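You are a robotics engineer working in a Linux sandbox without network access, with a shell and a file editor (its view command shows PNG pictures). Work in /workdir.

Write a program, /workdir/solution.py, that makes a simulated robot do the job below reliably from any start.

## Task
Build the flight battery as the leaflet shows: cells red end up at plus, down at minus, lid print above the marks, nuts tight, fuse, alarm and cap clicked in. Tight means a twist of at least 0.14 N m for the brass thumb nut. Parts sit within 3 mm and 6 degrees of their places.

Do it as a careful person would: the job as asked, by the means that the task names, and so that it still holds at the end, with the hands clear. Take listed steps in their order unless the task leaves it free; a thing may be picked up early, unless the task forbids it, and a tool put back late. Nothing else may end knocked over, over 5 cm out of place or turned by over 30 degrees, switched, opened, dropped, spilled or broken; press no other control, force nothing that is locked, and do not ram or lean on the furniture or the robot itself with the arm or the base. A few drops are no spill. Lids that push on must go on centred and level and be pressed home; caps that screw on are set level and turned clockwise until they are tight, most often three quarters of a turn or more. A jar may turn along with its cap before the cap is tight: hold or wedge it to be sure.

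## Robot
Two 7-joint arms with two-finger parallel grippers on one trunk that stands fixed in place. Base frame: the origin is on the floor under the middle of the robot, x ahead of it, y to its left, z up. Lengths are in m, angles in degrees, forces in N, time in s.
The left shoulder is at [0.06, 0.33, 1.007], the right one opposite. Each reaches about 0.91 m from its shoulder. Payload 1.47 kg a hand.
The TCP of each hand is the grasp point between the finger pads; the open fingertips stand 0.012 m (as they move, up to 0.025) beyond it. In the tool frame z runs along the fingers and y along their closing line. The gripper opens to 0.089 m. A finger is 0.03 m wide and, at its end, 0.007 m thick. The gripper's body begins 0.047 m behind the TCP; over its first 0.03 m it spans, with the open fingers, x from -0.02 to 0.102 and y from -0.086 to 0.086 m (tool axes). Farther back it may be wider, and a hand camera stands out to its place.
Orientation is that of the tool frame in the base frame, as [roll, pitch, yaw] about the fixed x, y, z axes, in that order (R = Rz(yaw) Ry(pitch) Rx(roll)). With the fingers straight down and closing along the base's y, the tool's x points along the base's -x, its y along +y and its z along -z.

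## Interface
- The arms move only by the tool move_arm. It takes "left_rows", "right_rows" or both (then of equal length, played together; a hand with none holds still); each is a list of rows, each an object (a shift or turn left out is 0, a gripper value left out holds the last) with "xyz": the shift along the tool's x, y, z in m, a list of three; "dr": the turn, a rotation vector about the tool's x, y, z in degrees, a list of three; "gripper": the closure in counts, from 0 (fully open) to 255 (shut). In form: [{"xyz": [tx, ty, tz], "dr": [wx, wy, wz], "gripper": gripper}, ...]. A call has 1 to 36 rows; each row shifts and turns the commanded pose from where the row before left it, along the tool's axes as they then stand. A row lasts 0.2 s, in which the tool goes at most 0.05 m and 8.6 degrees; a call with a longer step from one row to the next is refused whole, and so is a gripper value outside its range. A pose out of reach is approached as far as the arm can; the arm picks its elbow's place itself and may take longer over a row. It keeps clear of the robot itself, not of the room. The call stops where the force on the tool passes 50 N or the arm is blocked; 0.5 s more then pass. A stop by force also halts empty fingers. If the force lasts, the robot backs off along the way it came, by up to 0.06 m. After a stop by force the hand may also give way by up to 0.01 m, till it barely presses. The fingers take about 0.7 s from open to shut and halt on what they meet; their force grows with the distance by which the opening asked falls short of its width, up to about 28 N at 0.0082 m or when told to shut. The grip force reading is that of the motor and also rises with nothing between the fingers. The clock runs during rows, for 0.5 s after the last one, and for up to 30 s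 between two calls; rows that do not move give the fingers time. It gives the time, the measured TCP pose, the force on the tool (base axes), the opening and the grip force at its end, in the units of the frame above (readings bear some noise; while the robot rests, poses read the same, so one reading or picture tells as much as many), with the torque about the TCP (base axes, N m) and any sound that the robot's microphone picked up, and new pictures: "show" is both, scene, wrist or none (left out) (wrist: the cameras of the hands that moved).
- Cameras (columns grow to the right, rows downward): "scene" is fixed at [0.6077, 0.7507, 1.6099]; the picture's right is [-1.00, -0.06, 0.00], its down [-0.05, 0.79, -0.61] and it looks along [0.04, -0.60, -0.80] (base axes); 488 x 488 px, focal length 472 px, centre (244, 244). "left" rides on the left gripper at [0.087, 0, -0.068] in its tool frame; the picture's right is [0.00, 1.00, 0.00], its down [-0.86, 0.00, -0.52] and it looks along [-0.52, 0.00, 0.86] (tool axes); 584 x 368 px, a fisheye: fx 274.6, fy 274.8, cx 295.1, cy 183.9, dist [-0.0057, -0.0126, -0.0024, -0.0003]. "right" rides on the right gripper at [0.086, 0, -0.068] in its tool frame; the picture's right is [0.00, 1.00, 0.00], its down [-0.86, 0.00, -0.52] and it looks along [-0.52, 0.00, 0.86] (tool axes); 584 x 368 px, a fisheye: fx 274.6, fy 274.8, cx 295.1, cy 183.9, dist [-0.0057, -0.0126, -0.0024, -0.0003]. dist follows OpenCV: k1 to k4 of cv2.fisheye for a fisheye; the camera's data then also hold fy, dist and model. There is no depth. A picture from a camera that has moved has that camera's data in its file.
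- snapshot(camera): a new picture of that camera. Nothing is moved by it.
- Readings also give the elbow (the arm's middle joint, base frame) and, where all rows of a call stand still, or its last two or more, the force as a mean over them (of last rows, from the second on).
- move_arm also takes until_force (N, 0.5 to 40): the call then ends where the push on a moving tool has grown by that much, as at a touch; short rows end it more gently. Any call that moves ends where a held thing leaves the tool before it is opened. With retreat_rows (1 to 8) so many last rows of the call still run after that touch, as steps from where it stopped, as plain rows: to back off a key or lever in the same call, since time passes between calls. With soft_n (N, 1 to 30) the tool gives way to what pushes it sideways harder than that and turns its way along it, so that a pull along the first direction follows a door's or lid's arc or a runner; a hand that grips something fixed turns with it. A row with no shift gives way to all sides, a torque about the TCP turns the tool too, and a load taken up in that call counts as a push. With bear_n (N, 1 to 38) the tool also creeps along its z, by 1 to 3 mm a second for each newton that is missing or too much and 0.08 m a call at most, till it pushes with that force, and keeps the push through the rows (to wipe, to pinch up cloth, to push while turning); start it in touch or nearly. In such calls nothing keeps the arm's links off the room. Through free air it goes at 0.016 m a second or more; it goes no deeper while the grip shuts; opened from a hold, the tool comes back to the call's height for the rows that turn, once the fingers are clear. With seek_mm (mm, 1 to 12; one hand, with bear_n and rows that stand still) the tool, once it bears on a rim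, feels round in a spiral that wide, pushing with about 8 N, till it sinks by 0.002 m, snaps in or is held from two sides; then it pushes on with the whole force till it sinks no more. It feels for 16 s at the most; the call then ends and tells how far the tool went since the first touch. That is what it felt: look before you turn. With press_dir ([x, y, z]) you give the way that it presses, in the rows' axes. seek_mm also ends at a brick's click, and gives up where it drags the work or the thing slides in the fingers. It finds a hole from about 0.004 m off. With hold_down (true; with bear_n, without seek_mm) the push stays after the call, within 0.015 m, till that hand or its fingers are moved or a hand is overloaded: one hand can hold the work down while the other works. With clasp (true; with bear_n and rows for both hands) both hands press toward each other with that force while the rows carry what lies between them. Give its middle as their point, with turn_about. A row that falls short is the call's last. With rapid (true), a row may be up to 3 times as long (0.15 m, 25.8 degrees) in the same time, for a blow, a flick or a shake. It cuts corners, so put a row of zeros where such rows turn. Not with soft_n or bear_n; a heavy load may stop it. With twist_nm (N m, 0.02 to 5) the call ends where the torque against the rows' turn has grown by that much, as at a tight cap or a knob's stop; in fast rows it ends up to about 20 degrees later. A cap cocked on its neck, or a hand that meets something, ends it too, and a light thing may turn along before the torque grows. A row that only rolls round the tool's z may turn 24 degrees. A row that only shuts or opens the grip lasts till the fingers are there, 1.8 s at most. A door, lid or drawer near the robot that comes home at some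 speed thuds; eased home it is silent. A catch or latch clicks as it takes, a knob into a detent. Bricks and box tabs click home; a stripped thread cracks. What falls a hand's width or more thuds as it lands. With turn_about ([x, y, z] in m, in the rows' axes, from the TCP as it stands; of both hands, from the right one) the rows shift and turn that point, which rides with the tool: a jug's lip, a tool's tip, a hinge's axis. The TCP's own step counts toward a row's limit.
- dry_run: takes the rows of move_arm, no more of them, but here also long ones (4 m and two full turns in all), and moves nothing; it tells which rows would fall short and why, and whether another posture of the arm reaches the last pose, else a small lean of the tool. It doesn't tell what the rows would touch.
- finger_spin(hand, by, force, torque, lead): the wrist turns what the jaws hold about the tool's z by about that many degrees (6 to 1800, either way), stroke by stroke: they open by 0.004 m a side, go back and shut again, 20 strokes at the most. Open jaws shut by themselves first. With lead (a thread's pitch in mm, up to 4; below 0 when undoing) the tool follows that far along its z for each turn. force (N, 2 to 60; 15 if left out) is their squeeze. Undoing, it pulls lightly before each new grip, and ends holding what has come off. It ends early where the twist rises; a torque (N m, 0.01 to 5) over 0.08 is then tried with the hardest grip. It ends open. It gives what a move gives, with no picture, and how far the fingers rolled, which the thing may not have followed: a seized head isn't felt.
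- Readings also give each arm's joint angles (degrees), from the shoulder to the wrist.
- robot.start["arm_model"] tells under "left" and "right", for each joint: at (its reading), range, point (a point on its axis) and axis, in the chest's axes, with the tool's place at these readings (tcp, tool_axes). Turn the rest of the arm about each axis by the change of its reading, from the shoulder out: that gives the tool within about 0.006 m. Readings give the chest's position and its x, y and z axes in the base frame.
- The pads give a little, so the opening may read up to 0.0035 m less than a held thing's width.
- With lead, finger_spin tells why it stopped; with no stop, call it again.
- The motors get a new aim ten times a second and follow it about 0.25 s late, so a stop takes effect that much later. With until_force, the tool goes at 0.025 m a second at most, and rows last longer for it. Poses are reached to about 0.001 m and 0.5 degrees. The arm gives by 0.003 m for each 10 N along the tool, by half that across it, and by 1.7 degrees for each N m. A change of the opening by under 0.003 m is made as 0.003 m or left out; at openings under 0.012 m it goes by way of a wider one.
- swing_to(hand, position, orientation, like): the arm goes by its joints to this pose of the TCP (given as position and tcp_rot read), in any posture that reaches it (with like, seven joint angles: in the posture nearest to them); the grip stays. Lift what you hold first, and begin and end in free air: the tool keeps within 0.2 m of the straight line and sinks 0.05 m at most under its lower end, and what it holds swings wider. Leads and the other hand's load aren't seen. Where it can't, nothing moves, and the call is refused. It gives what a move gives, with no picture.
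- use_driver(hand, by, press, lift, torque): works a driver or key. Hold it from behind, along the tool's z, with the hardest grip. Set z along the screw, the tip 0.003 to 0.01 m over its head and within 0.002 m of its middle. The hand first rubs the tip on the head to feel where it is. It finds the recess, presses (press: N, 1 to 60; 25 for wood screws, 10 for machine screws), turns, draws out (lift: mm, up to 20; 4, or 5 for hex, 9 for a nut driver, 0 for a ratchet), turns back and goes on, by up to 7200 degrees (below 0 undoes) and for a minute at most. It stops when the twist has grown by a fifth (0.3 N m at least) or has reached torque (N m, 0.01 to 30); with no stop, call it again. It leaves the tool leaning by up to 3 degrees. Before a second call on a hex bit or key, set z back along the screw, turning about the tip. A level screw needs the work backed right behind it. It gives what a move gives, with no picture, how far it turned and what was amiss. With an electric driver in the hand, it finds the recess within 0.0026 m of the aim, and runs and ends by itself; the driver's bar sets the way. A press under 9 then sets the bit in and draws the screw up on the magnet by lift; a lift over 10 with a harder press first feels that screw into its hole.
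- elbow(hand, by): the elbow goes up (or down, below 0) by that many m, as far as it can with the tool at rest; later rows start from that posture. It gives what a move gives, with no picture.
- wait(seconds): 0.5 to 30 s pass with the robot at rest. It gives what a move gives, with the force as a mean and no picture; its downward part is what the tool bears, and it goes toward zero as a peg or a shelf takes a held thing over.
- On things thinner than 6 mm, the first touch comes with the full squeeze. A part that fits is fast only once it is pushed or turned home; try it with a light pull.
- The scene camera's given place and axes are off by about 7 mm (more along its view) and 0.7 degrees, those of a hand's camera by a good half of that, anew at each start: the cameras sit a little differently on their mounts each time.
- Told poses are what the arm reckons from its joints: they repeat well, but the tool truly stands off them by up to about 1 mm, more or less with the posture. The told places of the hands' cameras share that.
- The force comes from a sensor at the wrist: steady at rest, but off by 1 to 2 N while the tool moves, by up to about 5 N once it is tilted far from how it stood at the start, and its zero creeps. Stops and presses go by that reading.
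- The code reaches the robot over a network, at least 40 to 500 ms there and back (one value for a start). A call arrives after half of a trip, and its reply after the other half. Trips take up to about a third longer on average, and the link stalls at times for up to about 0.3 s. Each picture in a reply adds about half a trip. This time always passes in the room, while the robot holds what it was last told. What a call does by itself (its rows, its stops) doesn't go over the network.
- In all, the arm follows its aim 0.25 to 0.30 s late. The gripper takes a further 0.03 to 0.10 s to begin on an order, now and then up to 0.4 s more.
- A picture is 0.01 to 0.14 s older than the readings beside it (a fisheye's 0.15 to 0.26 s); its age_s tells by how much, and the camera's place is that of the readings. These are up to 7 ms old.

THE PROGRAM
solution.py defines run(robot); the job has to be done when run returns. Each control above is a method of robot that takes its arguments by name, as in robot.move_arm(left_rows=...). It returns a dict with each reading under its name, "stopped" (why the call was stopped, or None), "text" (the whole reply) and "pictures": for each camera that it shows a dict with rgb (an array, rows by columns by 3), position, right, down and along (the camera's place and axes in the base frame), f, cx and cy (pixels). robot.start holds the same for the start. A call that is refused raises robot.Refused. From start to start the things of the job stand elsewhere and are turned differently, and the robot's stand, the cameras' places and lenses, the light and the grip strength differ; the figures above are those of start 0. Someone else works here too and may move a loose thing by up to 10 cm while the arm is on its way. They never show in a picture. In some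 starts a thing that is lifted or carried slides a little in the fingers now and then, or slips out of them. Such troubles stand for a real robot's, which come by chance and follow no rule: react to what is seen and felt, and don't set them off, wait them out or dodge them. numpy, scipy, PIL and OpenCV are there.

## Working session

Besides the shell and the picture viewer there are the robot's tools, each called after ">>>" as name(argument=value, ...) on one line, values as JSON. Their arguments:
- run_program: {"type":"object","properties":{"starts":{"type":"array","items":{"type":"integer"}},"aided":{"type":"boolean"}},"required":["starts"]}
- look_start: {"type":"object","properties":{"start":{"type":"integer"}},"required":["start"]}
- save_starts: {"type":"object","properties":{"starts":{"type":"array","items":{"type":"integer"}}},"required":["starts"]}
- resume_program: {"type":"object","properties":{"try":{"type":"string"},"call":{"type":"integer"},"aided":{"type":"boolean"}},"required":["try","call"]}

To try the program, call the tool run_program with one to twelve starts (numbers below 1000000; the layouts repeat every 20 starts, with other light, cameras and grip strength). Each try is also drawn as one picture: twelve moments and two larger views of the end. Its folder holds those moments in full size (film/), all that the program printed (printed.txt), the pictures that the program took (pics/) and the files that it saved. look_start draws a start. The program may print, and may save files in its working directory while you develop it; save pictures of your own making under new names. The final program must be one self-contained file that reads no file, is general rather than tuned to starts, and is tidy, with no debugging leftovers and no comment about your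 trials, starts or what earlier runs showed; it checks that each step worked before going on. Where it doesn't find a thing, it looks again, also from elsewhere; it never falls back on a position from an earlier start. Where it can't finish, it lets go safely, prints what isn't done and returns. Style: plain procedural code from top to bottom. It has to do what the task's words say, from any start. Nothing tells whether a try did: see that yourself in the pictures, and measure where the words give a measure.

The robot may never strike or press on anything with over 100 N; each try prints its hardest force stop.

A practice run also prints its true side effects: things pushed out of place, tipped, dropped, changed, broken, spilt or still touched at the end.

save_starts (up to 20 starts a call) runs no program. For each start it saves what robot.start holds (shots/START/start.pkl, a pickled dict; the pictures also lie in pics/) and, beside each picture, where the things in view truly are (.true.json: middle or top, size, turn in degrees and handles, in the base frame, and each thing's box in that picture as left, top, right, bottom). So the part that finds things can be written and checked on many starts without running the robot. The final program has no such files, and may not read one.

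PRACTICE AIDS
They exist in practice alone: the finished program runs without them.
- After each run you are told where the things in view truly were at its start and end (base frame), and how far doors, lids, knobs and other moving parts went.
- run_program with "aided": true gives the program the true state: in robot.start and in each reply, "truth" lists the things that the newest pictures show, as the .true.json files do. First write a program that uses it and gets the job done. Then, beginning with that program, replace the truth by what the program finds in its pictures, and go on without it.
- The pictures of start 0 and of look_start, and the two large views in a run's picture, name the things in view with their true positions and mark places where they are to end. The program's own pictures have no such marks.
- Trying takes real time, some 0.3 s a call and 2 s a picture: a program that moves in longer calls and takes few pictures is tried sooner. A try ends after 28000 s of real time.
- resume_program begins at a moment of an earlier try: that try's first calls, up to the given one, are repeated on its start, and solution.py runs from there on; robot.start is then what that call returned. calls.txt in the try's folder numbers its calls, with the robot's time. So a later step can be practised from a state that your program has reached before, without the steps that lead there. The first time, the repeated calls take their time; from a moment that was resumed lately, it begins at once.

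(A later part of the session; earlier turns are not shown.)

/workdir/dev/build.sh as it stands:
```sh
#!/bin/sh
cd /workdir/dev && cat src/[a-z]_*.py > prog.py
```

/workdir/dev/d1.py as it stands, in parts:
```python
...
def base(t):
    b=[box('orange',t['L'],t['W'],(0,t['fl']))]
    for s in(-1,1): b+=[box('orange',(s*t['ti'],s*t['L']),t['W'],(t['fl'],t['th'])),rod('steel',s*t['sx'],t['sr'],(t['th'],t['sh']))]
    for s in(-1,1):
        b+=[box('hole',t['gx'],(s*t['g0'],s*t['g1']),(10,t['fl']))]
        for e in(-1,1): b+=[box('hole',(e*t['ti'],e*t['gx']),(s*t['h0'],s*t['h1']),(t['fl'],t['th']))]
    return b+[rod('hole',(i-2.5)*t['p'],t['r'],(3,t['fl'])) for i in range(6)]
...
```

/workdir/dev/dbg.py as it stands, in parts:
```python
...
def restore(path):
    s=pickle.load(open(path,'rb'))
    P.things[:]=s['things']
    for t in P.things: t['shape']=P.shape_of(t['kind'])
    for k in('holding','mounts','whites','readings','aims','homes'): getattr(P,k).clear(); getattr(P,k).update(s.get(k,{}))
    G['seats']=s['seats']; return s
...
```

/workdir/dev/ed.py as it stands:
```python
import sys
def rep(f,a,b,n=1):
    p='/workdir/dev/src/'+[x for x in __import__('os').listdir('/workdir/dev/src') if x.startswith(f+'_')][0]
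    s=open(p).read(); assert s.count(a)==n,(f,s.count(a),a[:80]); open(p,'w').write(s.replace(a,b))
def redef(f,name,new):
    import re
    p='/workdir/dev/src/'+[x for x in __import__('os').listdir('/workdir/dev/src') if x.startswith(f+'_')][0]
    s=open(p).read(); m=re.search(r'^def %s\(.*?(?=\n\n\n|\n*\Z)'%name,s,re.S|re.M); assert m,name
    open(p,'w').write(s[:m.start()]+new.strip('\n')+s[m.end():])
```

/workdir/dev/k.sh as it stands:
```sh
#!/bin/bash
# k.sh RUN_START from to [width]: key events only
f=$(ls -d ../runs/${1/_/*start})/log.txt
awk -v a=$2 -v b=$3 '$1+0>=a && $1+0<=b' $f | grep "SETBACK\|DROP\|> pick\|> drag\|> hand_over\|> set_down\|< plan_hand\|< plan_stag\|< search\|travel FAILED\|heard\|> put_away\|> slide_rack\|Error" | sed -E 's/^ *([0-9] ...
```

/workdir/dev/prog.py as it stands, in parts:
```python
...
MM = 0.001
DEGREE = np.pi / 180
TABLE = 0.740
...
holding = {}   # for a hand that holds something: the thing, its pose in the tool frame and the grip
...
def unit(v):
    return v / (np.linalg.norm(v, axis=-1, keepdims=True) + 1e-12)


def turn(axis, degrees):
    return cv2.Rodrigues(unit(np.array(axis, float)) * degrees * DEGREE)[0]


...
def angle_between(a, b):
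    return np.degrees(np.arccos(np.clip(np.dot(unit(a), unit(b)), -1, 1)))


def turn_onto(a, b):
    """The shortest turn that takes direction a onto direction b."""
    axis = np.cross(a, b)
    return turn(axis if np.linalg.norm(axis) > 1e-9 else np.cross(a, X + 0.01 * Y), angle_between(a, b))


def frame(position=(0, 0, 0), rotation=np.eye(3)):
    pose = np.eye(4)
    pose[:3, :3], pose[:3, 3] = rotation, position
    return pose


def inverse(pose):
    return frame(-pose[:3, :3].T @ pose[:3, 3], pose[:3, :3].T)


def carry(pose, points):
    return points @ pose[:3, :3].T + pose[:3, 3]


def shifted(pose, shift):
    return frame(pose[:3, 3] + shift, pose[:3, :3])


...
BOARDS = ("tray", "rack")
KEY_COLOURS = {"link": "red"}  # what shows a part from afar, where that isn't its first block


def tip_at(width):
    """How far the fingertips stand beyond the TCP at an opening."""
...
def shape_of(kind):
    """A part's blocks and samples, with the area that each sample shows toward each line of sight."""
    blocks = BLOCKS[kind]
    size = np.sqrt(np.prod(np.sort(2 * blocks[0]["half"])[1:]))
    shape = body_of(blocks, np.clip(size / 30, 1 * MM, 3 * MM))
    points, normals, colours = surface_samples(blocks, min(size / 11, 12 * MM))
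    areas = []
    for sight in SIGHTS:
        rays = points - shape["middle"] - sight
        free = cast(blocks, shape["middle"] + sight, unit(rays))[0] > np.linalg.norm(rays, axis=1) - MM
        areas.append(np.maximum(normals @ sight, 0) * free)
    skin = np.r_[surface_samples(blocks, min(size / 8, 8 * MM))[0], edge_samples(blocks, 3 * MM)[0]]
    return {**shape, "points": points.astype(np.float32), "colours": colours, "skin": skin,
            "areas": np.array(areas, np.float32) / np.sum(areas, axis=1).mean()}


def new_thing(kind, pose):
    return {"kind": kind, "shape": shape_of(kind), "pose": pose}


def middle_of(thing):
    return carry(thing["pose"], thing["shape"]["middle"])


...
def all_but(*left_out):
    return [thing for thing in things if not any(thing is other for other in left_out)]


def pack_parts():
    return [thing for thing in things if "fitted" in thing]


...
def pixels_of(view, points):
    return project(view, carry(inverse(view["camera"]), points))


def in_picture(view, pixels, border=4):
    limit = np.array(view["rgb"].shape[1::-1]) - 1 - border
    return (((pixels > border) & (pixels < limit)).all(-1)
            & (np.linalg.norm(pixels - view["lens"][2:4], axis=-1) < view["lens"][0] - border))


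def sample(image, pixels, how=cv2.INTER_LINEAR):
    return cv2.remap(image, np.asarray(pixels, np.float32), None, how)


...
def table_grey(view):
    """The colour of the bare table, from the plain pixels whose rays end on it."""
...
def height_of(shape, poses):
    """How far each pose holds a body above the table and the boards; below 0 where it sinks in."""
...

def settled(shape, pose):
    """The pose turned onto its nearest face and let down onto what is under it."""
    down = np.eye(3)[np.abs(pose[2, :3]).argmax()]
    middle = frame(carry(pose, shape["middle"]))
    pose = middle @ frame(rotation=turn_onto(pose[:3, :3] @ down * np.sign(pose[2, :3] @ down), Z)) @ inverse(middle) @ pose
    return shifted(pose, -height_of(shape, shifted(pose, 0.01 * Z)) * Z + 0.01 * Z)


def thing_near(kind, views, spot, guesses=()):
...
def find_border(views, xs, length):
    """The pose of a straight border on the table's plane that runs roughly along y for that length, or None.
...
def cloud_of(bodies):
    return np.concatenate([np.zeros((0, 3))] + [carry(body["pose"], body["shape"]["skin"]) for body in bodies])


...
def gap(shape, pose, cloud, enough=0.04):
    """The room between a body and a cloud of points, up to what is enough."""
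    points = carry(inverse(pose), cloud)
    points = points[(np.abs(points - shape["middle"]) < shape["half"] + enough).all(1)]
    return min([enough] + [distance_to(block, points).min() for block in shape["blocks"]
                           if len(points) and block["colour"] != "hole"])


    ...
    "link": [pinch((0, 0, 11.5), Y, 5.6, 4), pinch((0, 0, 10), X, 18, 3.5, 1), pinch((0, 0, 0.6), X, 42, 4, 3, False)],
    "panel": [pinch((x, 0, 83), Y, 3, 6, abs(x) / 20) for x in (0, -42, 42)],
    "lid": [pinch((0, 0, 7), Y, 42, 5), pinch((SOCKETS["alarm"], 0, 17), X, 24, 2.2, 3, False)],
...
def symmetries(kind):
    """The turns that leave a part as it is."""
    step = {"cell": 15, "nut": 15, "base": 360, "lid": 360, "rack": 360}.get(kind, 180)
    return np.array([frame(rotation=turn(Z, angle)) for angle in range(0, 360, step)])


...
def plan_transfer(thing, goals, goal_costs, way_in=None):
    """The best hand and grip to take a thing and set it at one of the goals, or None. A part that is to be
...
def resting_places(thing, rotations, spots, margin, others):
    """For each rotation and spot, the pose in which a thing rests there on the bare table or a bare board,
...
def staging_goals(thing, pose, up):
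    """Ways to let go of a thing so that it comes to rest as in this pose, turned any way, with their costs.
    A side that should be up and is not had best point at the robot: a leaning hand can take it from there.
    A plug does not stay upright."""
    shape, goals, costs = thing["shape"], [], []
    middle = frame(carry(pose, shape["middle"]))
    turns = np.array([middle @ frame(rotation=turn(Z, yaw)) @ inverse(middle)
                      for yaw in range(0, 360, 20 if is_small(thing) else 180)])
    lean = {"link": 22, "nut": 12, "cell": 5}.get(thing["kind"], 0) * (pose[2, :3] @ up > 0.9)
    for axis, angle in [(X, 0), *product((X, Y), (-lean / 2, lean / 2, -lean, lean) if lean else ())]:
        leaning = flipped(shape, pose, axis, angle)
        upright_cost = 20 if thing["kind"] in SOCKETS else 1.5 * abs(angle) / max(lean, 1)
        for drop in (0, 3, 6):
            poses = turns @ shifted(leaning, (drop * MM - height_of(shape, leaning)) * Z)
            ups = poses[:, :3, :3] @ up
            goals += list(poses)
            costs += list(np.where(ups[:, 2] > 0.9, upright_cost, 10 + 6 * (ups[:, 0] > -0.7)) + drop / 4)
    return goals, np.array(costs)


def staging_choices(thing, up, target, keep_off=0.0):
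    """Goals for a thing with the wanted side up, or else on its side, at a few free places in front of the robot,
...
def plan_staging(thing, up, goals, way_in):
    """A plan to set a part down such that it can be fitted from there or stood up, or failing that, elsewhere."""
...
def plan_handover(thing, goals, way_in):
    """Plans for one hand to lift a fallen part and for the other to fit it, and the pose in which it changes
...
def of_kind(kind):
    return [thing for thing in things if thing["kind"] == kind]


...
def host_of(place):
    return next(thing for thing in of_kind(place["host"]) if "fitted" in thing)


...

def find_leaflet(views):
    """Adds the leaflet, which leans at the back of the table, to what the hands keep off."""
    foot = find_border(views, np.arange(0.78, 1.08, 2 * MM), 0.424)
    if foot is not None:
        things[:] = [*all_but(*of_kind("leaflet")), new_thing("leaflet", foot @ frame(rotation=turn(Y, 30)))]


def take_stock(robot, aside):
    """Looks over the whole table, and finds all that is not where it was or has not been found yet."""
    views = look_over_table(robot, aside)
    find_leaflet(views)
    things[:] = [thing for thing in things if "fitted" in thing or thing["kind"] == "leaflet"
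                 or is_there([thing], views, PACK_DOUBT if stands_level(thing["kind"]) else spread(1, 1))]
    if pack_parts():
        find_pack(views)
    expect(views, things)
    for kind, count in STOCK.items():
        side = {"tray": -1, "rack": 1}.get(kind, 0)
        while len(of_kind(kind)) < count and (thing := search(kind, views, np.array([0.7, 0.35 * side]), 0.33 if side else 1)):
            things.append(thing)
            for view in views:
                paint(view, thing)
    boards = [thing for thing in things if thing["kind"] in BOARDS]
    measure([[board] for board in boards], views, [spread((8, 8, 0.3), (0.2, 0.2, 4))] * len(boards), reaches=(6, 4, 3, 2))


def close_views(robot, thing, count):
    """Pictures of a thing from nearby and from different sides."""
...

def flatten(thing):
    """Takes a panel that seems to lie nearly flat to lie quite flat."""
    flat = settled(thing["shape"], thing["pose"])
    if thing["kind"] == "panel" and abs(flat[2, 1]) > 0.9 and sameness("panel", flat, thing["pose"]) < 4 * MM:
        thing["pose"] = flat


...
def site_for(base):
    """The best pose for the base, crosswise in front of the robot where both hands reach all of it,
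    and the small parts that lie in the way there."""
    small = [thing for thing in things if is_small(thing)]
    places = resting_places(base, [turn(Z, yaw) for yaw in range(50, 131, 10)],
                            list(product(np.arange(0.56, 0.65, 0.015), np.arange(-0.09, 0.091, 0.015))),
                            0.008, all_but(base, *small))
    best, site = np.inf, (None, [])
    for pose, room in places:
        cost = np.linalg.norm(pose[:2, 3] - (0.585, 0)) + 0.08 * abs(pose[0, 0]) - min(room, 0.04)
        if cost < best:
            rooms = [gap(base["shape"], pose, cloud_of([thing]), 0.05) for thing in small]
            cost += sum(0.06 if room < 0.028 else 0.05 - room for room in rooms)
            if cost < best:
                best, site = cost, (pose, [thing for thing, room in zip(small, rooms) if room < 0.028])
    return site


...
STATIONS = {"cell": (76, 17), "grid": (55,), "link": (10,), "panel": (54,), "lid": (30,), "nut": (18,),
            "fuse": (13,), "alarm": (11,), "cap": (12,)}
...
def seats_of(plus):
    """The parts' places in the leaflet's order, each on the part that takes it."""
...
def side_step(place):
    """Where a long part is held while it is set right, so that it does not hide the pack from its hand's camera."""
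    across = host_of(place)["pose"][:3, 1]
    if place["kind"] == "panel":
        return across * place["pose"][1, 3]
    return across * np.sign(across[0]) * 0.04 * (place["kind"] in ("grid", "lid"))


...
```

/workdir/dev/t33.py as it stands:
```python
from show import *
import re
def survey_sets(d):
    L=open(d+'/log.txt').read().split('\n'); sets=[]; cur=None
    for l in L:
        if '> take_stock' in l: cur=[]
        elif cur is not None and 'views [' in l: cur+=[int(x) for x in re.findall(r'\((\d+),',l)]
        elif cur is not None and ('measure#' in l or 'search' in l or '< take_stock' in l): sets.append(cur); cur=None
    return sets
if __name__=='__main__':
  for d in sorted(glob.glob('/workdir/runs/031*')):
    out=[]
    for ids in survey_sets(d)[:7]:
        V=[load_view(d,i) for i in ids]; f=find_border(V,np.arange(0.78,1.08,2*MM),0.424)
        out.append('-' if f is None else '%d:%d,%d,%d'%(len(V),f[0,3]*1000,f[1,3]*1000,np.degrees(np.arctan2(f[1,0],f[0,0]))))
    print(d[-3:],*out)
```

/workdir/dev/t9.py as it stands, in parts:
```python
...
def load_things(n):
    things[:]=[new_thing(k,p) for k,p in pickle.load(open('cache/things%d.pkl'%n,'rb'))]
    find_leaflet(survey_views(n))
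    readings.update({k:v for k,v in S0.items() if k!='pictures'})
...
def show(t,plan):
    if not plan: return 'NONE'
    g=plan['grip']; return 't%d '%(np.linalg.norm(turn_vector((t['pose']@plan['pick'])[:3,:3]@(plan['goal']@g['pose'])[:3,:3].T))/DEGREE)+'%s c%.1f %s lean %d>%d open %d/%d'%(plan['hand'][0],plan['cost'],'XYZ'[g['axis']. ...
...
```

View /workdir/dev/a.png

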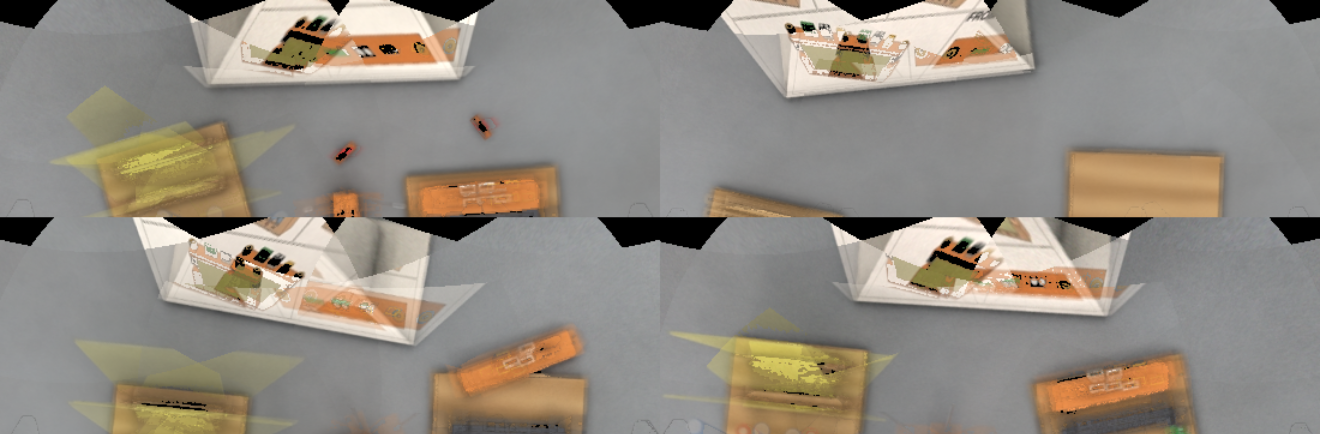

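```bash
cd /workdir/dev; python3 - <<'E'
from ed import *
redef('c','find_border','''
def white_border(views, length):
    """The pose of a straight border of that length, roughly along y, beyond which the table's plane looks white.
    None if there is none."""
    xs, ys, steps, found = np.arange(0.78, 1.08, 2 * MM), np.arange(-0.5, 0.5, 4 * MM), 0, []
    for view in views:
        pixels = pixels_of(view, np.concatenate(np.meshgrid(xs, ys, TABLE, indexing="ij"), 2))
        light = np.maximum(sample((view["rgb"] / table_grey(view)).min(2), pixels), 1.05)
        clear = in_picture(view, pixels)
        steps += np.clip(light[2:] - light[:-2], -0.15, 0.15) * (clear[2:] & clear[:-2])
    rows, columns = np.indices((len(xs) - 2, len(ys)))
    for slope in np.arange(-0.45, 0.451, 0.005) if views else ():
        sheared = sample(steps, np.dstack([columns, rows + slope * ys / (2 * MM)]))
        means = ndimage.uniform_filter1d(sheared, round(length / np.hypot(1, slope) / (4 * MM)), mode="constant")
        row, column = np.unravel_index(means.argmax(), means.shape)
        found.append((means.max(), xs[row + 1] + slope * ys[column], ys[column], -np.arctan(slope) / DEGREE))
    strength, x, y, heading = max(found, default=(0, 0, 0, 0))
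    print('%.2f'%strength,end=' ')
    return frame((x, y, TABLE), turn(Z, heading)) if strength > 0.1 else None
''')
rep('f','find_border(views, np.arange(0.78, 1.08, 2 * MM), 0.424)','white_border(views, 0.424)')
E
./build.sh; sed -i 's/find_border(V,np.arange(0.78,1.08,2\*MM),0.424)/white_border(V,0.424)/; s/\[:7\]/[:3]/; s#runs/031\*#runs/0[23][159]*#' t33.py; python3 t33.py
```

```text
0.48 0.48 0.48 221 8:966,-19,5 8:966,-19,5 8:966,-19,5
0.43 0.42 0.47 225 8:956,120,3 8:958,100,3 8:956,120,3
0.43 0.41 0.41 227 8:949,20,-3 8:949,20,-3 8:949,16,-3
0.35 0.33 0.39 229 8:935,140,3 8:935,140,3 8:935,148,3
0.41 0.12 0.04 232 8:965,216,-7 4:949,96,-6 -
0.45 0.45 0.45 238 8:968,80,8 8:968,80,8 8:968,80,8
0.42 244 8:913,128,-2
0.44 0.43 0.43 246 8:929,20,-4 8:929,16,-4 8:929,16,-4
0.41 248 8:955,172,0
0.44 0.37 0.45 253 8:946,-3,5 8:946,-3,5 8:946,-3,5
0.42 0.43 256 8:935,-163,-5 8:935,-167,-5
0.46 0.45 0.46 257 8:932,-11,-6 8:932,-11,-6 8:932,-11,-6
0.48 221 8:966,-19,5
0.45 0.44 0.44 300 8:926,76,-10 8:925,72,-10 8:925,72,-10
0.34 0.34 0.33 302 8:917,-47,-5 8:916,-55,-5 8:916,-55,-5
0.38 0.34 0.37 303 8:899,-7,11 8:902,-11,11 8:898,-3,11
0.45 0.43 0.45 304 8:912,124,-2 8:912,124,-2 8:913,128,-2
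0.47 0.46 0.31 307 8:949,20,-3 8:949,20,-3 8:948,16,-3
0.37 0.41 0.48 309 8:936,144,3 8:936,148,3 8:936,152,3
0.24 0.19 0.24 310 8:964,-3,0 8:966,-3,0 8:962,0,1
0.45 0.42 311 8:915,36,-8 8:915,36,-8
0.28 0.28 314 8:960,132,5 8:959,136,5
0.45 0.46 0.39 315 8:914,-103,3 8:915,-107,3 8:915,-107,3
```

```bash
cd /workdir/dev; python3 - <<'E'
from ed import *
rep('c',"    print('%.2f'%strength,end=' ')\n","")
redef('f','find_leaflet','''
def find_leaflet(views):
    """Adds the leaflet, which leans at the back of the table, to what the hands keep off."""
    if not of_kind("leaflet") and (foot := white_border(views, 0.424)) is not None:
        things.append(new_thing("leaflet", foot @ frame(rotation=turn(Y, 30))))
''')
# rests
rep('b','''KEY_COLOURS = {"link": "red"}  # what shows a part from afar, where that isn't its first block
''','''KEY_COLOURS = {"link": "red"}  # what shows a part from afar, where that isn't its first block
AXES = np.r_[np.eye(3), -np.eye(3)]
RESTS = {"link": unit(np.array([Z, -Z, (0, 1, -0.28), (0, -1, -0.28)]))}  # what may point up, where not an axis
''')
rep('b','''"colours": colours, "skin": skin,
''','''"colours": colours, "skin": skin,
            "rests": RESTS.get(kind, AXES),
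''')
redef('c','settled','''
def settled(shape, pose):
    """The pose turned into its nearest rest and let down onto what is under it."""
    up = pose[:3, :3] @ shape["rests"][(shape["rests"] @ pose[2, :3]).argmax()]
    middle = frame(carry(pose, shape["middle"]))
    pose = shifted(middle @ frame(rotation=turn_onto(up, Z)) @ inverse(middle) @ pose, 0.01 * Z)
    return shifted(pose, -height_of(shape, pose) * Z)
''')
redef('f','flatten','''
def ground(thing):
    """Takes a thing that seems to be nearly at rest on the table or a board to be quite so."""
    shape, pose = thing["shape"], thing["pose"]
    flat = settled(shape, pose)
    tilt, sink = angle_between(flat[2, :3], pose[2, :3]) * DEGREE, carry(flat, shape["middle"])[2] - middle_of(thing)[2]
    standing_plate = thing["kind"] == "panel" and abs(flat[2, 1]) < 0.9
    if tilt < min(5 * DEGREE, 3 * MM / shape["radius"]) and abs(sink) < 3 * MM:
        thing["pose"] = shifted(pose, sink * Z) if standing_plate else flat
    else:
        thing["pose"] = shifted(pose, np.clip(-height_of(shape, pose), 0, 2 * MM) * Z)
''')
rep('f','flatten(thing)','ground(thing)',2)
rep('f','''reaches=(6, 4, 3, 2))
''','''reaches=(6, 4, 3, 2))
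    for thing in boards + all_but(*boards, *pack_parts(), *of_kind("leaflet")):
        ground(thing)
''')
E
cat t31.py | head -50; cat t9.py | head -60
```

```text
from t9 import *
import dbg
def case(path,kind,fixup=None):
    s=dbg.restore(path); holding.clear()
    t=min([t for t in of_kind(kind) if 'fitted' not in t],key=lambda t:abs(t['pose'][2,2]) if kind=='panel' else 0)
    if fixup: fixup(t)
    place=[p for p in s['seats'] if p['kind']==kind][0]
    goals=host_of(place)['pose']@place['pose']@symmetries(kind); t0=time.time()
    r=plan_handover(t,goals,side_step(place)+(STATIONS[kind][0]+25)*MM*Z)
    print(desc(t),'%.0fs'%(time.time()-t0))
    if r:
        for p in r[:2]:
            st=r[2]@p['grip']['pose']; print('  ',p['hand'],p['grip']['spot']*1000,p['grip']['width'],'c%.1f'%p['cost'],p['opening'],dbg.fmt(st),posture(p['hand'],st).round())
def mv(d): 
    def f(t): t['pose']=shifted(t['pose'],np.array(d))
    return f
def roll(a):
    def f(t): t['pose']=settled(t['shape'],flipped(t['shape'],t['pose'],X,a))
    return f
# offline planning test
from off import *
S0=pickle.load(open('/workdir/shots/0/start.pkl','rb'))
def load_things(n):
    things[:]=[new_thing(k,p) for k,p in pickle.load(open('cache/things%d.pkl'%n,'rb'))]
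    find_leaflet(survey_views(n))
    readings.update({k:v for k,v in S0.items() if k!='pictures'})
def lean(p): return angle_between(-p[:3,2],Z)
def show(t,plan):
    if not plan: return 'NONE'
    g=plan['grip']; return 't%d '%(np.linalg.norm(turn_vector((t['pose']@plan['pick'])[:3,:3]@(plan['goal']@g['pose'])[:3,:3].T))/DEGREE)+'%s c%.1f %s lean %d>%d open %d/%d'%(plan['hand'][0],plan['cost'],'XYZ'[g['axis'].argmax()],lean(t['pose']@plan['pick']),lean(plan['goal']@g['pose']),(plan['opening']-g['width'])*500+.5,(plan['release']-g['width'])*500+.5)
if __name__=='__main__':
  for n in eval(sys.argv[1]):
    load_things(n); base=of_kind('base')[0]; out=[]; T=[]; T0=time.time()
    pose,way=site_for(base)
    for t in way:
        plan=plan_transfer(t,*staging_choices(t,Z,pose[:3,3],0.17)); out.append('clear %s %s'%(t['kind'],show(t,plan))); t['pose']=plan['goal'] if plan else frame()
    plan=plan_transfer(base,np.array([pose, pose @ frame(rotation=turn(Z, 180))]),np.zeros(2))
    out.append('base %s yaw %d %s'%(pose[:2,3].round(2),np.degrees(np.arctan2(pose[1,0],pose[0,0])),show(base,plan))); base['pose']=plan['goal'] if plan else pose; base['fitted']=None
    for place in seats_of([1,0,1,0,1,0]):
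        kind,up=place['kind'],place['pose'][2,:3]; t0=time.time()
        loose=[t for t in of_kind(kind) if 'fitted' not in t]
        t=min(loose,key=lambda thing: angle_between(thing["pose"][2, :3], up) / 100 + middle_of(thing)[0])
        goals = host_of(place)["pose"] @ place["pose"] @ symmetries(kind)
        s='%s(%.2f,%.2f,%d)'%(kind,*middle_of(t)[:2],angle_between(t['pose'][2,:3],up)); bad=False
        for k in range(4):
            plan=plan_transfer(t,goals,np.zeros(len(goals)),side_step(place)+(STATIONS[kind][0]+25)*MM*Z)
            if plan: s+=' '+show(t,plan); break
            bad=True
            plan=plan_staging(t,up,goals,side_step(place)+(STATIONS[kind][0]+25)*MM*Z); s+=' STAGE '+show(t,plan)+(' @%s'%plan['goal'][:2,3].round(2) if plan else '')
            if not plan: break
            r=plan['goal'][2,:3]; rest=max((X,Y,Z,-X,-Y,-Z),key=lambda a:a@r)
            t['pose']=plan['goal']@frame(rotation=turn_onto(rest,r)); t['pose']=shifted(t['pose'],-height_of(t['shape'],t['pose'])*Z)
        if not plan or plan['cost']>7 or s.count('STAGE')>1 or time.time()-t0>10: out.append(s+' %.0fs'%(time.time()-t0))
        T.append(kind[0]+s.split(' t')[-1].split()[0])
        t['pose']=goals[0]; t['fitted']=place
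    print(n,'%.0fs'%(time.time()-T0),' '.join(T),'\n  ','\n   '.join(out),flush=True)
```

```bash
cd /workdir/dev; python3 - <<'E'
from ed import *
redef('c','settled','''
def settled(shape, pose):
    """The pose turned into its nearest rest and let down onto what is under it."""
    up = pose[:3, :3] @ shape["rests"][(shape["rests"] @ pose[2, :3]).argmax()]
    middle = frame(carry(pose, shape["middle"]))
    pose = shifted(middle @ frame(rotation=turn_onto(up, Z)) @ inverse(middle) @ pose, 0.01 * Z)
    for _ in range(8):
        pose = shifted(pose, -height_of(shape, pose) * Z)
    return pose
''')
E
./build.sh; cat > t35.py <<'E'
# offline: dropped small parts in random rests -> how many stagings until a fitting plan exists
from t9 import *
def setup(n,upto):
    load_things(n); base=of_kind('base')[0]; pose,way=site_for(base)
    for t in way:
        plan=plan_transfer(t,*staging_choices(t,Z,pose[:3,3],0.17)); t['pose']=settled(t['shape'],plan['goal'])
    base['pose']=pose; base['fitted']=None
    for place in seats_of([1,0,1,0,1,0]):
        t=[t for t in of_kind(place['kind']) if 'fitted' not in t][0]
        if place['kind']==upto: return t,place
        t['pose']=host_of(place)['pose']@place['pose']; t['fitted']=place
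def scatter(t,rest,rng):
    while True:
        spot=(rng.uniform(0.53,0.8),rng.uniform(-0.4,0.4))
        R=turn(Z,rng.uniform(0,360))@turn_onto(unit(np.array(rest,float)),Z)
        p=settled(t['shape'],frame((*spot,TABLE+0.02),R)@frame(-t['shape']['middle']))
        for q,room in resting_places(t,[p[:3,:3]],[spot],0.01,all_but(t)): t['pose']=q; return
if __name__=='__main__':
  rng=np.random.default_rng(int(sys.argv[4]) if len(sys.argv)>4 else 0); kind=sys.argv[1]; rest=eval(sys.argv[2])
  for n in eval(sys.argv[3]):
    t,place=setup(n,kind); scatter(t,rest,rng); up=place['pose'][2,:3]; t0=time.time()
    goals=host_of(place)['pose']@place['pose']@symmetries(kind); way=side_step(place)+(STATIONS[kind][0]+25)*MM*Z
    at=lambda: '(%.2f,%.2f %s)'%(*middle_of(t)[:2],'up' if t['pose'][2,:3]@up>0.9 else 'dn' if t['pose'][2,:3]@up<-0.9 else '%d'%np.degrees(np.arctan2(*(t['pose'][:3,:3]@up)[1::-1])))
    s=at()
    for k in range(5):
        if plan:=plan_transfer(t,goals,np.zeros(len(goals)),way): s+=' FIT '+show(t,plan).split(' open')[0]; break
        plan=plan_staging(t,up,goals,way)
        if not plan: s+=' NONE'; break
        s+=' '+show(t,plan).split(' open')[0][-16:]+' d%d'%(height_of(t['shape'],plan['goal'])*1000+.5); t['pose']=settled(t['shape'],plan['goal']); s+=' '+at()
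    print(n,s,'%.0fs'%(time.time()-t0),flush=True)
E
export OMP_NUM_THREADS=1 OPENBLAS_NUM_THREADS=1; (python3 t35.py link "(0,1,-.28)" "range(0,8)" > /tmp/o1 & python3 t35.py link "(0,1,-.28)" "range(8,16)" 1 > /tmp/o2; wait); cat /tmp/o1 /tmp/o2
```

```text
0 (0.76,-0.37 172) 15.1 X lean 3>12 d0 (0.58,-0.18 169) 3.6 X lean 63>19 d0 (0.73,-0.06 up) FIT t69 r c1.8 Y lean 6>6 9s
1 (0.70,-0.09 -91) c14.9 X lean 9>6 d0 (0.55,-0.18 149) 3.0 X lean 63>20 d0 (0.70,-0.03 up) FIT t89 r c1.5 Y lean 6>6 6s
2 (0.79,0.15 144) 16.6 X lean 21>6 d0 (0.58,0.45 149) 3.6 X lean 63>19 d0 (0.70,0.00 up) FIT t79 l c2.0 Y lean 6>6 14s
3 (0.72,-0.09 -41) 16.7 X lean 2>18 d0 (0.55,-0.36 -150) 4.5 X lean 63>20 d0 (0.67,-0.03 up) FIT t70 r c0.8 Y lean 0>0 7s
4 (0.72,0.02 21) 7.9 X lean 14>30 d0 (0.58,0.45 149) 3.3 X lean 63>20 d0 (0.67,0.00 up) FIT t59 r c1.0 Y lean 0>0 9s
5 (0.77,-0.22 134) 15.2 X lean 3>12 d0 (0.55,-0.18 149) 3.4 X lean 63>20 d0 (0.73,-0.03 up) FIT t79 r c2.3 Y lean 18>18 8s
6 (0.69,-0.16 151) 14.0 X lean 3>12 d0 (0.58,-0.15 149) 2.6 X lean 63>19 d0 (0.55,-0.12 up) FIT t29 l c0.4 Y lean 0>0 6s
7 (0.56,0.10 -116) 0.6 X lean 63>19 d0 (0.55,-0.03 up) FIT t90 l c1.2 Y lean 0>0 4s
8 (0.79,-0.15 62) 8.1 X lean 20>36 d3 (0.58,-0.18 149) 2.9 X lean 63>20 d0 (0.67,0.03 up) FIT t80 l c0.9 Y lean 0>0 8s
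9 (0.75,-0.07 107) 7.6 X lean 39>23 d0 (0.55,0.00 149) 1.6 X lean 63>20 d0 (0.73,-0.06 up) FIT t69 r c1.9 Y lean 6>6 9s
10 (0.54,0.20 103) 3.0 X lean 63>19 d0 (0.55,0.36 up) FIT t69 l c0.8 Y lean 0>0 3s
11 (0.60,-0.27 -100) 1.3 X lean 63>19 d0 (0.55,-0.03 up) FIT t90 r c1.0 Y lean 0>0 3s
12 (0.67,-0.31 134) c15.5 X lean 9>6 d0 (0.55,-0.39 149) 3.0 X lean 63>20 d0 (0.55,0.24 up) FIT t129 l c1.4 Y lean 0>0 12s
13 (0.74,0.09 -119) 15.9 X lean 15>0 d0 (0.55,0.21 -150) 3.7 X lean 63>19 d0 (0.73,-0.03 up) FIT t69 r c2.2 Y lean 12>12 7s
14 (0.69,-0.19 -147) 15.9 X lean 3>12 d0 (0.58,-0.54 -170) 4.2 X lean 63>20 d0 (0.70,-0.03 up) FIT t89 r c1.5 Y lean 6>6 11s
15 (0.67,0.01 -178) c15.1 X lean 9>6 d0 (0.55,-0.18 -150) 1.2 X lean 63>19 d0 (0.70,-0.03 up) FIT t69 r c1.4 Y lean 6>6 7s
```

```bash
cd /workdir/dev; python3 - <<'E'
from ed import *
rep('e','{"link": 22, "nut": 12, "cell": 5}','{"link": 30, "nut": 12, "cell": 5}')
rep('g','''list(product(np.arange(0.56, 0.65, 0.015), np.arange(-0.09, 0.091, 0.015))),''','''list(product(np.arange(0.565, 0.66, 0.015), np.arange(-0.09, 0.091, 0.015))),''')
rep('g','(0.585, 0)','(0.61, 0)')
E
./build.sh; export OMP_NUM_THREADS=1 OPENBLAS_NUM_THREADS=1; 
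(for a in 'link (0,1,-.28) 0,1,2,3,4,5' 'link (0,0,-1) 6,7,8' 'fuse (0,1,0) 0,1,2,3' 'fuse (1,0,0) 4,5,6' 'fuse (0,0,-1) 7,8,9' 'alarm (0,1,0) 10,11,12' 'alarm (1,0,0) 13,14' 'alarm (0,0,-1) 15,16'; do set -- $a; echo "# $1 $2"; python3 t35.py $1 $2 "($3,)"; done > /tmp/o1 &
for a in 'cap (0,1,0) 0,1,2' 'cap (1,0,0) 3,4' 'cap (0,0,-1) 5,6' 'nut (1,0,0) 7,8,9,10' 'nut (0,0,-1) 11,12' 'cell (1,0,0) 13,14,15,16' 'cell (0,0,-1) 17,18' ; do set -- $a; echo "# $1 $2"; python3 t35.py $1 $2 "($3,)" 3; done > /tmp/o2; wait); cat /tmp/o1 /tmp/o2 | sed 's/ lean//g' | cut -c1-170
```

```text
# link (0,1,-.28)
0 (0.76,-0.37 172) 15.1 X 3>12 d0 (0.58,-0.18 169) 3.3 X 63>26 d3 (0.73,-0.06 up) FIT t69 r c1.8 Y 6>6 10s
1 (0.70,-0.09 -91) 5.8 X 27>12 d0 (0.55,-0.18 -150) 1.6 X 63>26 d3 (0.73,-0.03 up) FIT t69 r c2.2 Y 12>12 9s
2 (0.79,0.15 144) 16.4 X 15>0 d0 (0.58,0.45 149) 4.2 X 63>26 d3 (0.73,-0.06 up) FIT t69 r c1.8 Y 6>6 6s
3 (0.72,-0.09 -41) 16.1 X 2>18 d0 (0.55,0.03 149) 1.4 X 63>27 d3 (0.55,-0.12 up) FIT t50 l c0.9 Y 0>0 8s
4 (0.72,0.02 21) 9.2 X 14>30 d0 (0.58,-0.42 -150) 4.2 X 63>26 d3 (0.55,0.00 up) FIT t69 l c0.8 Y 0>0 10s
5 (0.77,-0.22 134) 15.1 X 3>12 d0 (0.55,0.15 149) 1.2 X 63>27 d3 (0.73,-0.03 up) FIT t89 l c2.6 Y 18>18 10s
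# link (0,0,-1)
6 (0.70,-0.18 dn) NONE 3s
7 (0.53,0.25 dn) 0.0 X 59>30 d3 (0.58,-0.48 -150) 2.7 X 63>26 d3 (0.55,0.00 up) FIT t70 r c1.2 Y 0>0 10s
8 (0.69,0.18 dn) 0.6 X 53>36 d6 (0.58,0.21 -170) 2.8 X 63>27 d3 (0.70,0.03 up) FIT t70 l c1.5 Y 6>6 6s
# fuse (0,1,0)
0 (0.76,-0.37 172) FIT t174 r c6.6 X 53>36 4s
1 (0.70,-0.09 -91) c13.8 Z 0>0 d0 (0.55,-0.18 -150) FIT t158 r c6.6 X 53>36 8s
2 (0.79,0.15 144) FIT t154 l c7.8 X 53>36 2s
3 (0.72,-0.09 -41) c14.9 X 0>0 d0 (0.55,-0.03 169) FIT t172 l c7.9 X 59>30 13s
# fuse (1,0,0)
4 (0.70,-0.18 -165) FIT t128 r c4.6 Y 35>54 4s
5 (0.53,0.25 148) FIT t126 l c6.5 Y 29>60 10s
6 (0.78,0.25 -179) FIT t119 l c4.6 Y 59>30 4s
# fuse (0,0,-1)
7 (0.70,-0.18 dn) NONE 12s
8 (0.53,0.25 dn) NONE 11s
9 (0.76,-0.37 dn) NONE 8s
# alarm (0,1,0)
10 (0.70,-0.18 -75) FIT t106 r c5.6 X 54>36 6s
11 (0.76,-0.37 172) FIT t174 r c5.5 X 53>36 1s
12 (0.70,-0.09 -91) FIT t145 r c5.8 X 35>54 2s
# alarm (1,0,0)
13 (0.70,-0.18 -165) FIT t128 r c4.5 Y 47>42 3s
14 (0.53,0.25 148) FIT t139 l c5.0 Y 17>72 3s
# alarm (0,0,-1)
15 (0.70,-0.18 dn) NONE 12s
16 (0.53,0.25 dn) NONE 12s
# cap (0,1,0)
0 (0.69,-0.32 65) FIT t107 r c9.1 X 6>83 8s
1 (0.56,-0.09 96) 5.4 Z 17>18 d0 (0.55,-0.18 149) FIT t158 l c6.5 X 59>30 14s
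2 (0.79,-0.17 143) 4.9 X 17>17 d0 (0.55,0.00 149) FIT t158 l c6.4 X 59>30 10s
# cap (1,0,0)
3 (0.55,-0.21 108) FIT t166 l c6.3 Y 59>30 14s
4 (0.69,-0.32 -24) 1.2 Z 65>24 d6 (0.55,-0.09 -150) FIT t158 r c6.4 X 59>30 27s
# cap (0,0,-1)
5 (0.55,-0.21 dn) NONE 11s
6 (0.69,-0.32 dn) NONE 7s
# nut (1,0,0)
7 (0.69,-0.32 -24) 7.0 Y 19>65 d0 (0.55,-0.03 up) FIT t10 r c0.7 Y 0>0 5s
8 (0.65,0.07 85) 5.4 Y 38>36 d0 (0.58,-0.12 139) c11.2 Y 0>0 d0 (0.55,-0.30 139) 7.2 Y 59>18 d0 (0.58,0.21 up) FIT t35 l c0.1 Y 0>0 25s
9 (0.77,0.07 -10) 3.9 Y 11>12 d0 (0.55,0.18 -139) 7.2 Y 59>18 d0 (0.67,-0.30 up) FIT t29 r c0.1 Y 0>0 15s
10 (0.78,-0.23 46) 12.7 Y 15>0 d0 (0.73,-0.18 139) 8.2 Y 41>35 d6 (0.55,-0.42 up) FIT t4 r c0.1 Y 0>0 12s
# nut (0,0,-1)
11 (0.55,-0.21 dn) 5.1 Y 60>30 d6 (0.55,-0.27 -80) 6.9 Y 60>18 d3 (0.55,-0.21 up) FIT t30 r c0.1 Y 0>0 13s
12 (0.69,-0.32 dn) 9.8 Y 66>24 d6 (0.58,-0.18 -140) 7.1 Y 17>60 d0 (0.55,0.03 up) FIT t24 l c1.5 Y 0>0 14s
# cell (1,0,0)
13 (0.77,0.07 -10) c13.5 Y 5>6 d0 (0.61,0.18 -140) FIT t106 r c6.5 Y 33>60 13s
14 (0.61,0.19 79) FIT t165 l c6.2 Y 36>54 2s
15 (0.77,-0.18 22) c12.9 Y 5>6 d0 (0.61,-0.18 139) FIT t125 l c4.4 Y 47>42 10s
16 (0.70,0.09 169) FIT t100 r c7.9 Y 15>90 5s
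# cell (0,0,-1)
17 (0.66,-0.27 dn) 5.6 Y 71>18 d0 (0.61,-0.15 179) FIT t104 l c4.4 Y 35>54 11s
18 (0.72,-0.17 dn) 5.2 Y 66>24 d0 (0.55,0.15 179) FIT t114 l c5.4 Y 23>66 23s
```

```bash
cd /workdir/dev; ./k.sh 031_315 0 9999 150 | grep -A14 "DROP panel" | head -24; ls ../runs/031_start315/state* | tail -12 | xargs -n1 basename | tr '\n' ' '; echo; ./k.sh 031_300 0 9999 150 | grep -A10 "DROP panel" | head -14;  ./k.sh 031_309 0 9999 150 | grep -A12 "DROP panel" | head -20
```

```text
692 DROP panel[621 29 857] up[-0.01 -0. 1. ] yaw89.9
694 SETBACK align the panel slipped out of the fingers
727 < search panel[614 30 784] up[ 0. 0.15 -0.99] yaw90 
736 < stage = None 8s
736 > drag(panel[614. 30. 784] up[0. 0.15 0.99] yaw-89.8)
740 SETBACK drag no hand gets at the panel
776 < stage = None 7s
776 > drag(panel[613 29 784] up[0. 0.15 0.99] yaw-89.9)
780 SETBACK drag no hand gets at the panel
817 < stage = None 7s
817 > drag(panel[613 30. 784] up[0. 0.15 0.99] yaw-89.9)
821 SETBACK drag no hand gets at the panel
858 < stage = None 7s
858 > drag(panel[613 29 784. ] up[0. 0.15 0.99] yaw-90.0)
862 SETBACK drag no hand gets at the panel
state0808.pkl state0821.pkl state0849.pkl state0862.pkl state0890.pkl state0903.pkl state0931.pkl state0944.pkl state0972.pkl state0984.pkl state1012.pkl state1024.pkl 
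645 DROP panel[573 0 844] up[-0.01 -0. 1. ] yaw-90.3
647 SETBACK align the panel slipped out of the fingers
684 < search panel[578 -2 784] up[-0. 0.26 0.97] yaw89 
693 < stage = None 5s
693 > drag(panel[578 -3 782] up[-0.01 0.26 0.97] yaw89.4)
716 < handover None
716 > drag(panel[534 -4 741] up[ 0. -1. 0.] yaw-89.6)
732 < handover None
732 > drag(panel[513 11 741] up[-0. -1. 0.] yaw-89.2)
746 < handover None
746 > drag(panel[513 43. 741] up[ 0. -1. -0.] yaw-88.9)
699 DROP panel[587 -2 924] up[-0.01 -0. 1. ] yaw-90.1
701 SETBACK watch the panel slipped out of the fingers
734 < search panel[544 -0. 749] up[-0.13 0.99 -0.01] yaw97 
734 < search nut[ 617 -224 747] up[-0.06 -0.01 1. ] yaw25 
744 > pick(panel[665 313 791] up[-0. 0.03 -1. ] yaw100 plan(left c0 Y place lean 0))
792 < handover None
792 > drag(panel[545 -0 750] up[0.12 0.99 0.01] yaw-82.9)
810 < handover None
810 > drag(panel[526 12 749] up[0.11 0.99 0.01] yaw-71.6)
824 < handover plan
824 > hand_over(panel[508 25 749. ] up[0 0.99 0.01] yaw-69 plan(left c0 Z place lean 5) plan(right c3 Y place lean 0 open 8/8) P[550. 272 881] z[-0. -
824 > pick(panel[508 25 749. ] up[0 0.99 0.01] yaw-69 plan(left c0 Z place lean 5))
837 . move_arm left [499 23. 757] heard: thud
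```

```bash
cd /workdir/dev; python3 - <<'E'
from ed import *
rep('e','''        for drop in (0, 3, 6):
            poses''','''        for drop in (0, 3, 6) if pose[2, :3] @ up > 0.9 else (0, 3, 6, 10):
            poses''')
rep('e','abs(x) / 20) for x in (0, -42, 42)]','abs(x) / 20) for x in range(-56, 57, 14)]')
E
./build.sh; cat > t36.py <<'E'
from t9 import *
import dbg
for path,lean_ in (('/workdir/runs/031_start315/state0808.pkl',None),):
  for ang in (9,15,22,30,45):
   for side in (1,-1):
    for dy in (0,0.01,0.03):
      s=dbg.restore(path); holding.clear()
      t=min([t for t in of_kind('panel') if 'fitted' not in t],key=lambda t:abs(middle_of(t)[1]))
      base=of_kind('base')[0]['pose']; cloud=cloud_of(all_but(t))
      for off in np.arange(0.12,0,-0.0005):
        p=base@frame((dy,side*off,0.001),turn(X,side*ang))
        if gap(t['shape'],p,cloud)<0: break
      t['pose']=p
      place=[p for p in s['seats'] if p['kind']=='panel'][1]
      goals=host_of(place)['pose']@place['pose']@symmetries('panel'); t0=time.time(); way=side_step(place)+(STATIONS['panel'][0]+25)*MM*Z
      plan=plan_transfer(t,goals,np.zeros(2),way)
      print(ang,side,dy,'foot %d'%(off*1000),show(t,plan),plan and plan['grip']['spot'][0],'' if plan else bool(plan_handover(t,goals,way)),'%.0fs'%(time.time()-t0),flush=True)
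E
python3 t36.py
```

```text
9 1 0 foot 30 NONE None False 27s
9 1 0.01 foot 30 NONE None False 22s
9 1 0.03 foot 30 NONE None False 22s
9 -1 0 foot 30 NONE None False 24s
9 -1 0.01 foot 30 NONE None False 26s
9 -1 0.03 foot 30 NONE None False 25s
15 1 0 foot 37 NONE None False 21s
15 1 0.01 foot 37 NONE None False 22s
15 1 0.03 foot 37 NONE None False 22s
15 -1 0 foot 37 NONE None False 27s
15 -1 0.01 foot 37 NONE None False 26s
15 -1 0.03 foot 37 NONE None False 26s
22 1 0 foot 47 NONE None False 18s
22 1 0.01 foot 47 NONE None False 18s
22 1 0.03 foot 47 NONE None False 18s
22 -1 0 foot 47 NONE None False 27s
22 -1 0.01 foot 47 NONE None False 27s
22 -1 0.03 foot 47 NONE None False 27s
30 1 0 foot 58 NONE None False 15s
30 1 0.01 foot 58 NONE None False 16s
30 1 0.03 foot 58 NONE None False 17s
30 -1 0 foot 58 NONE None False 29s
30 -1 0.01 foot 58 NONE None False 30s
30 -1 0.03 foot 58 NONE None False 28s
45 1 0 foot 76 NONE None False 12s
Still running in the background as job /tmp/bash_jobs.1000/575cf4a464e3 (pid 9913).
```

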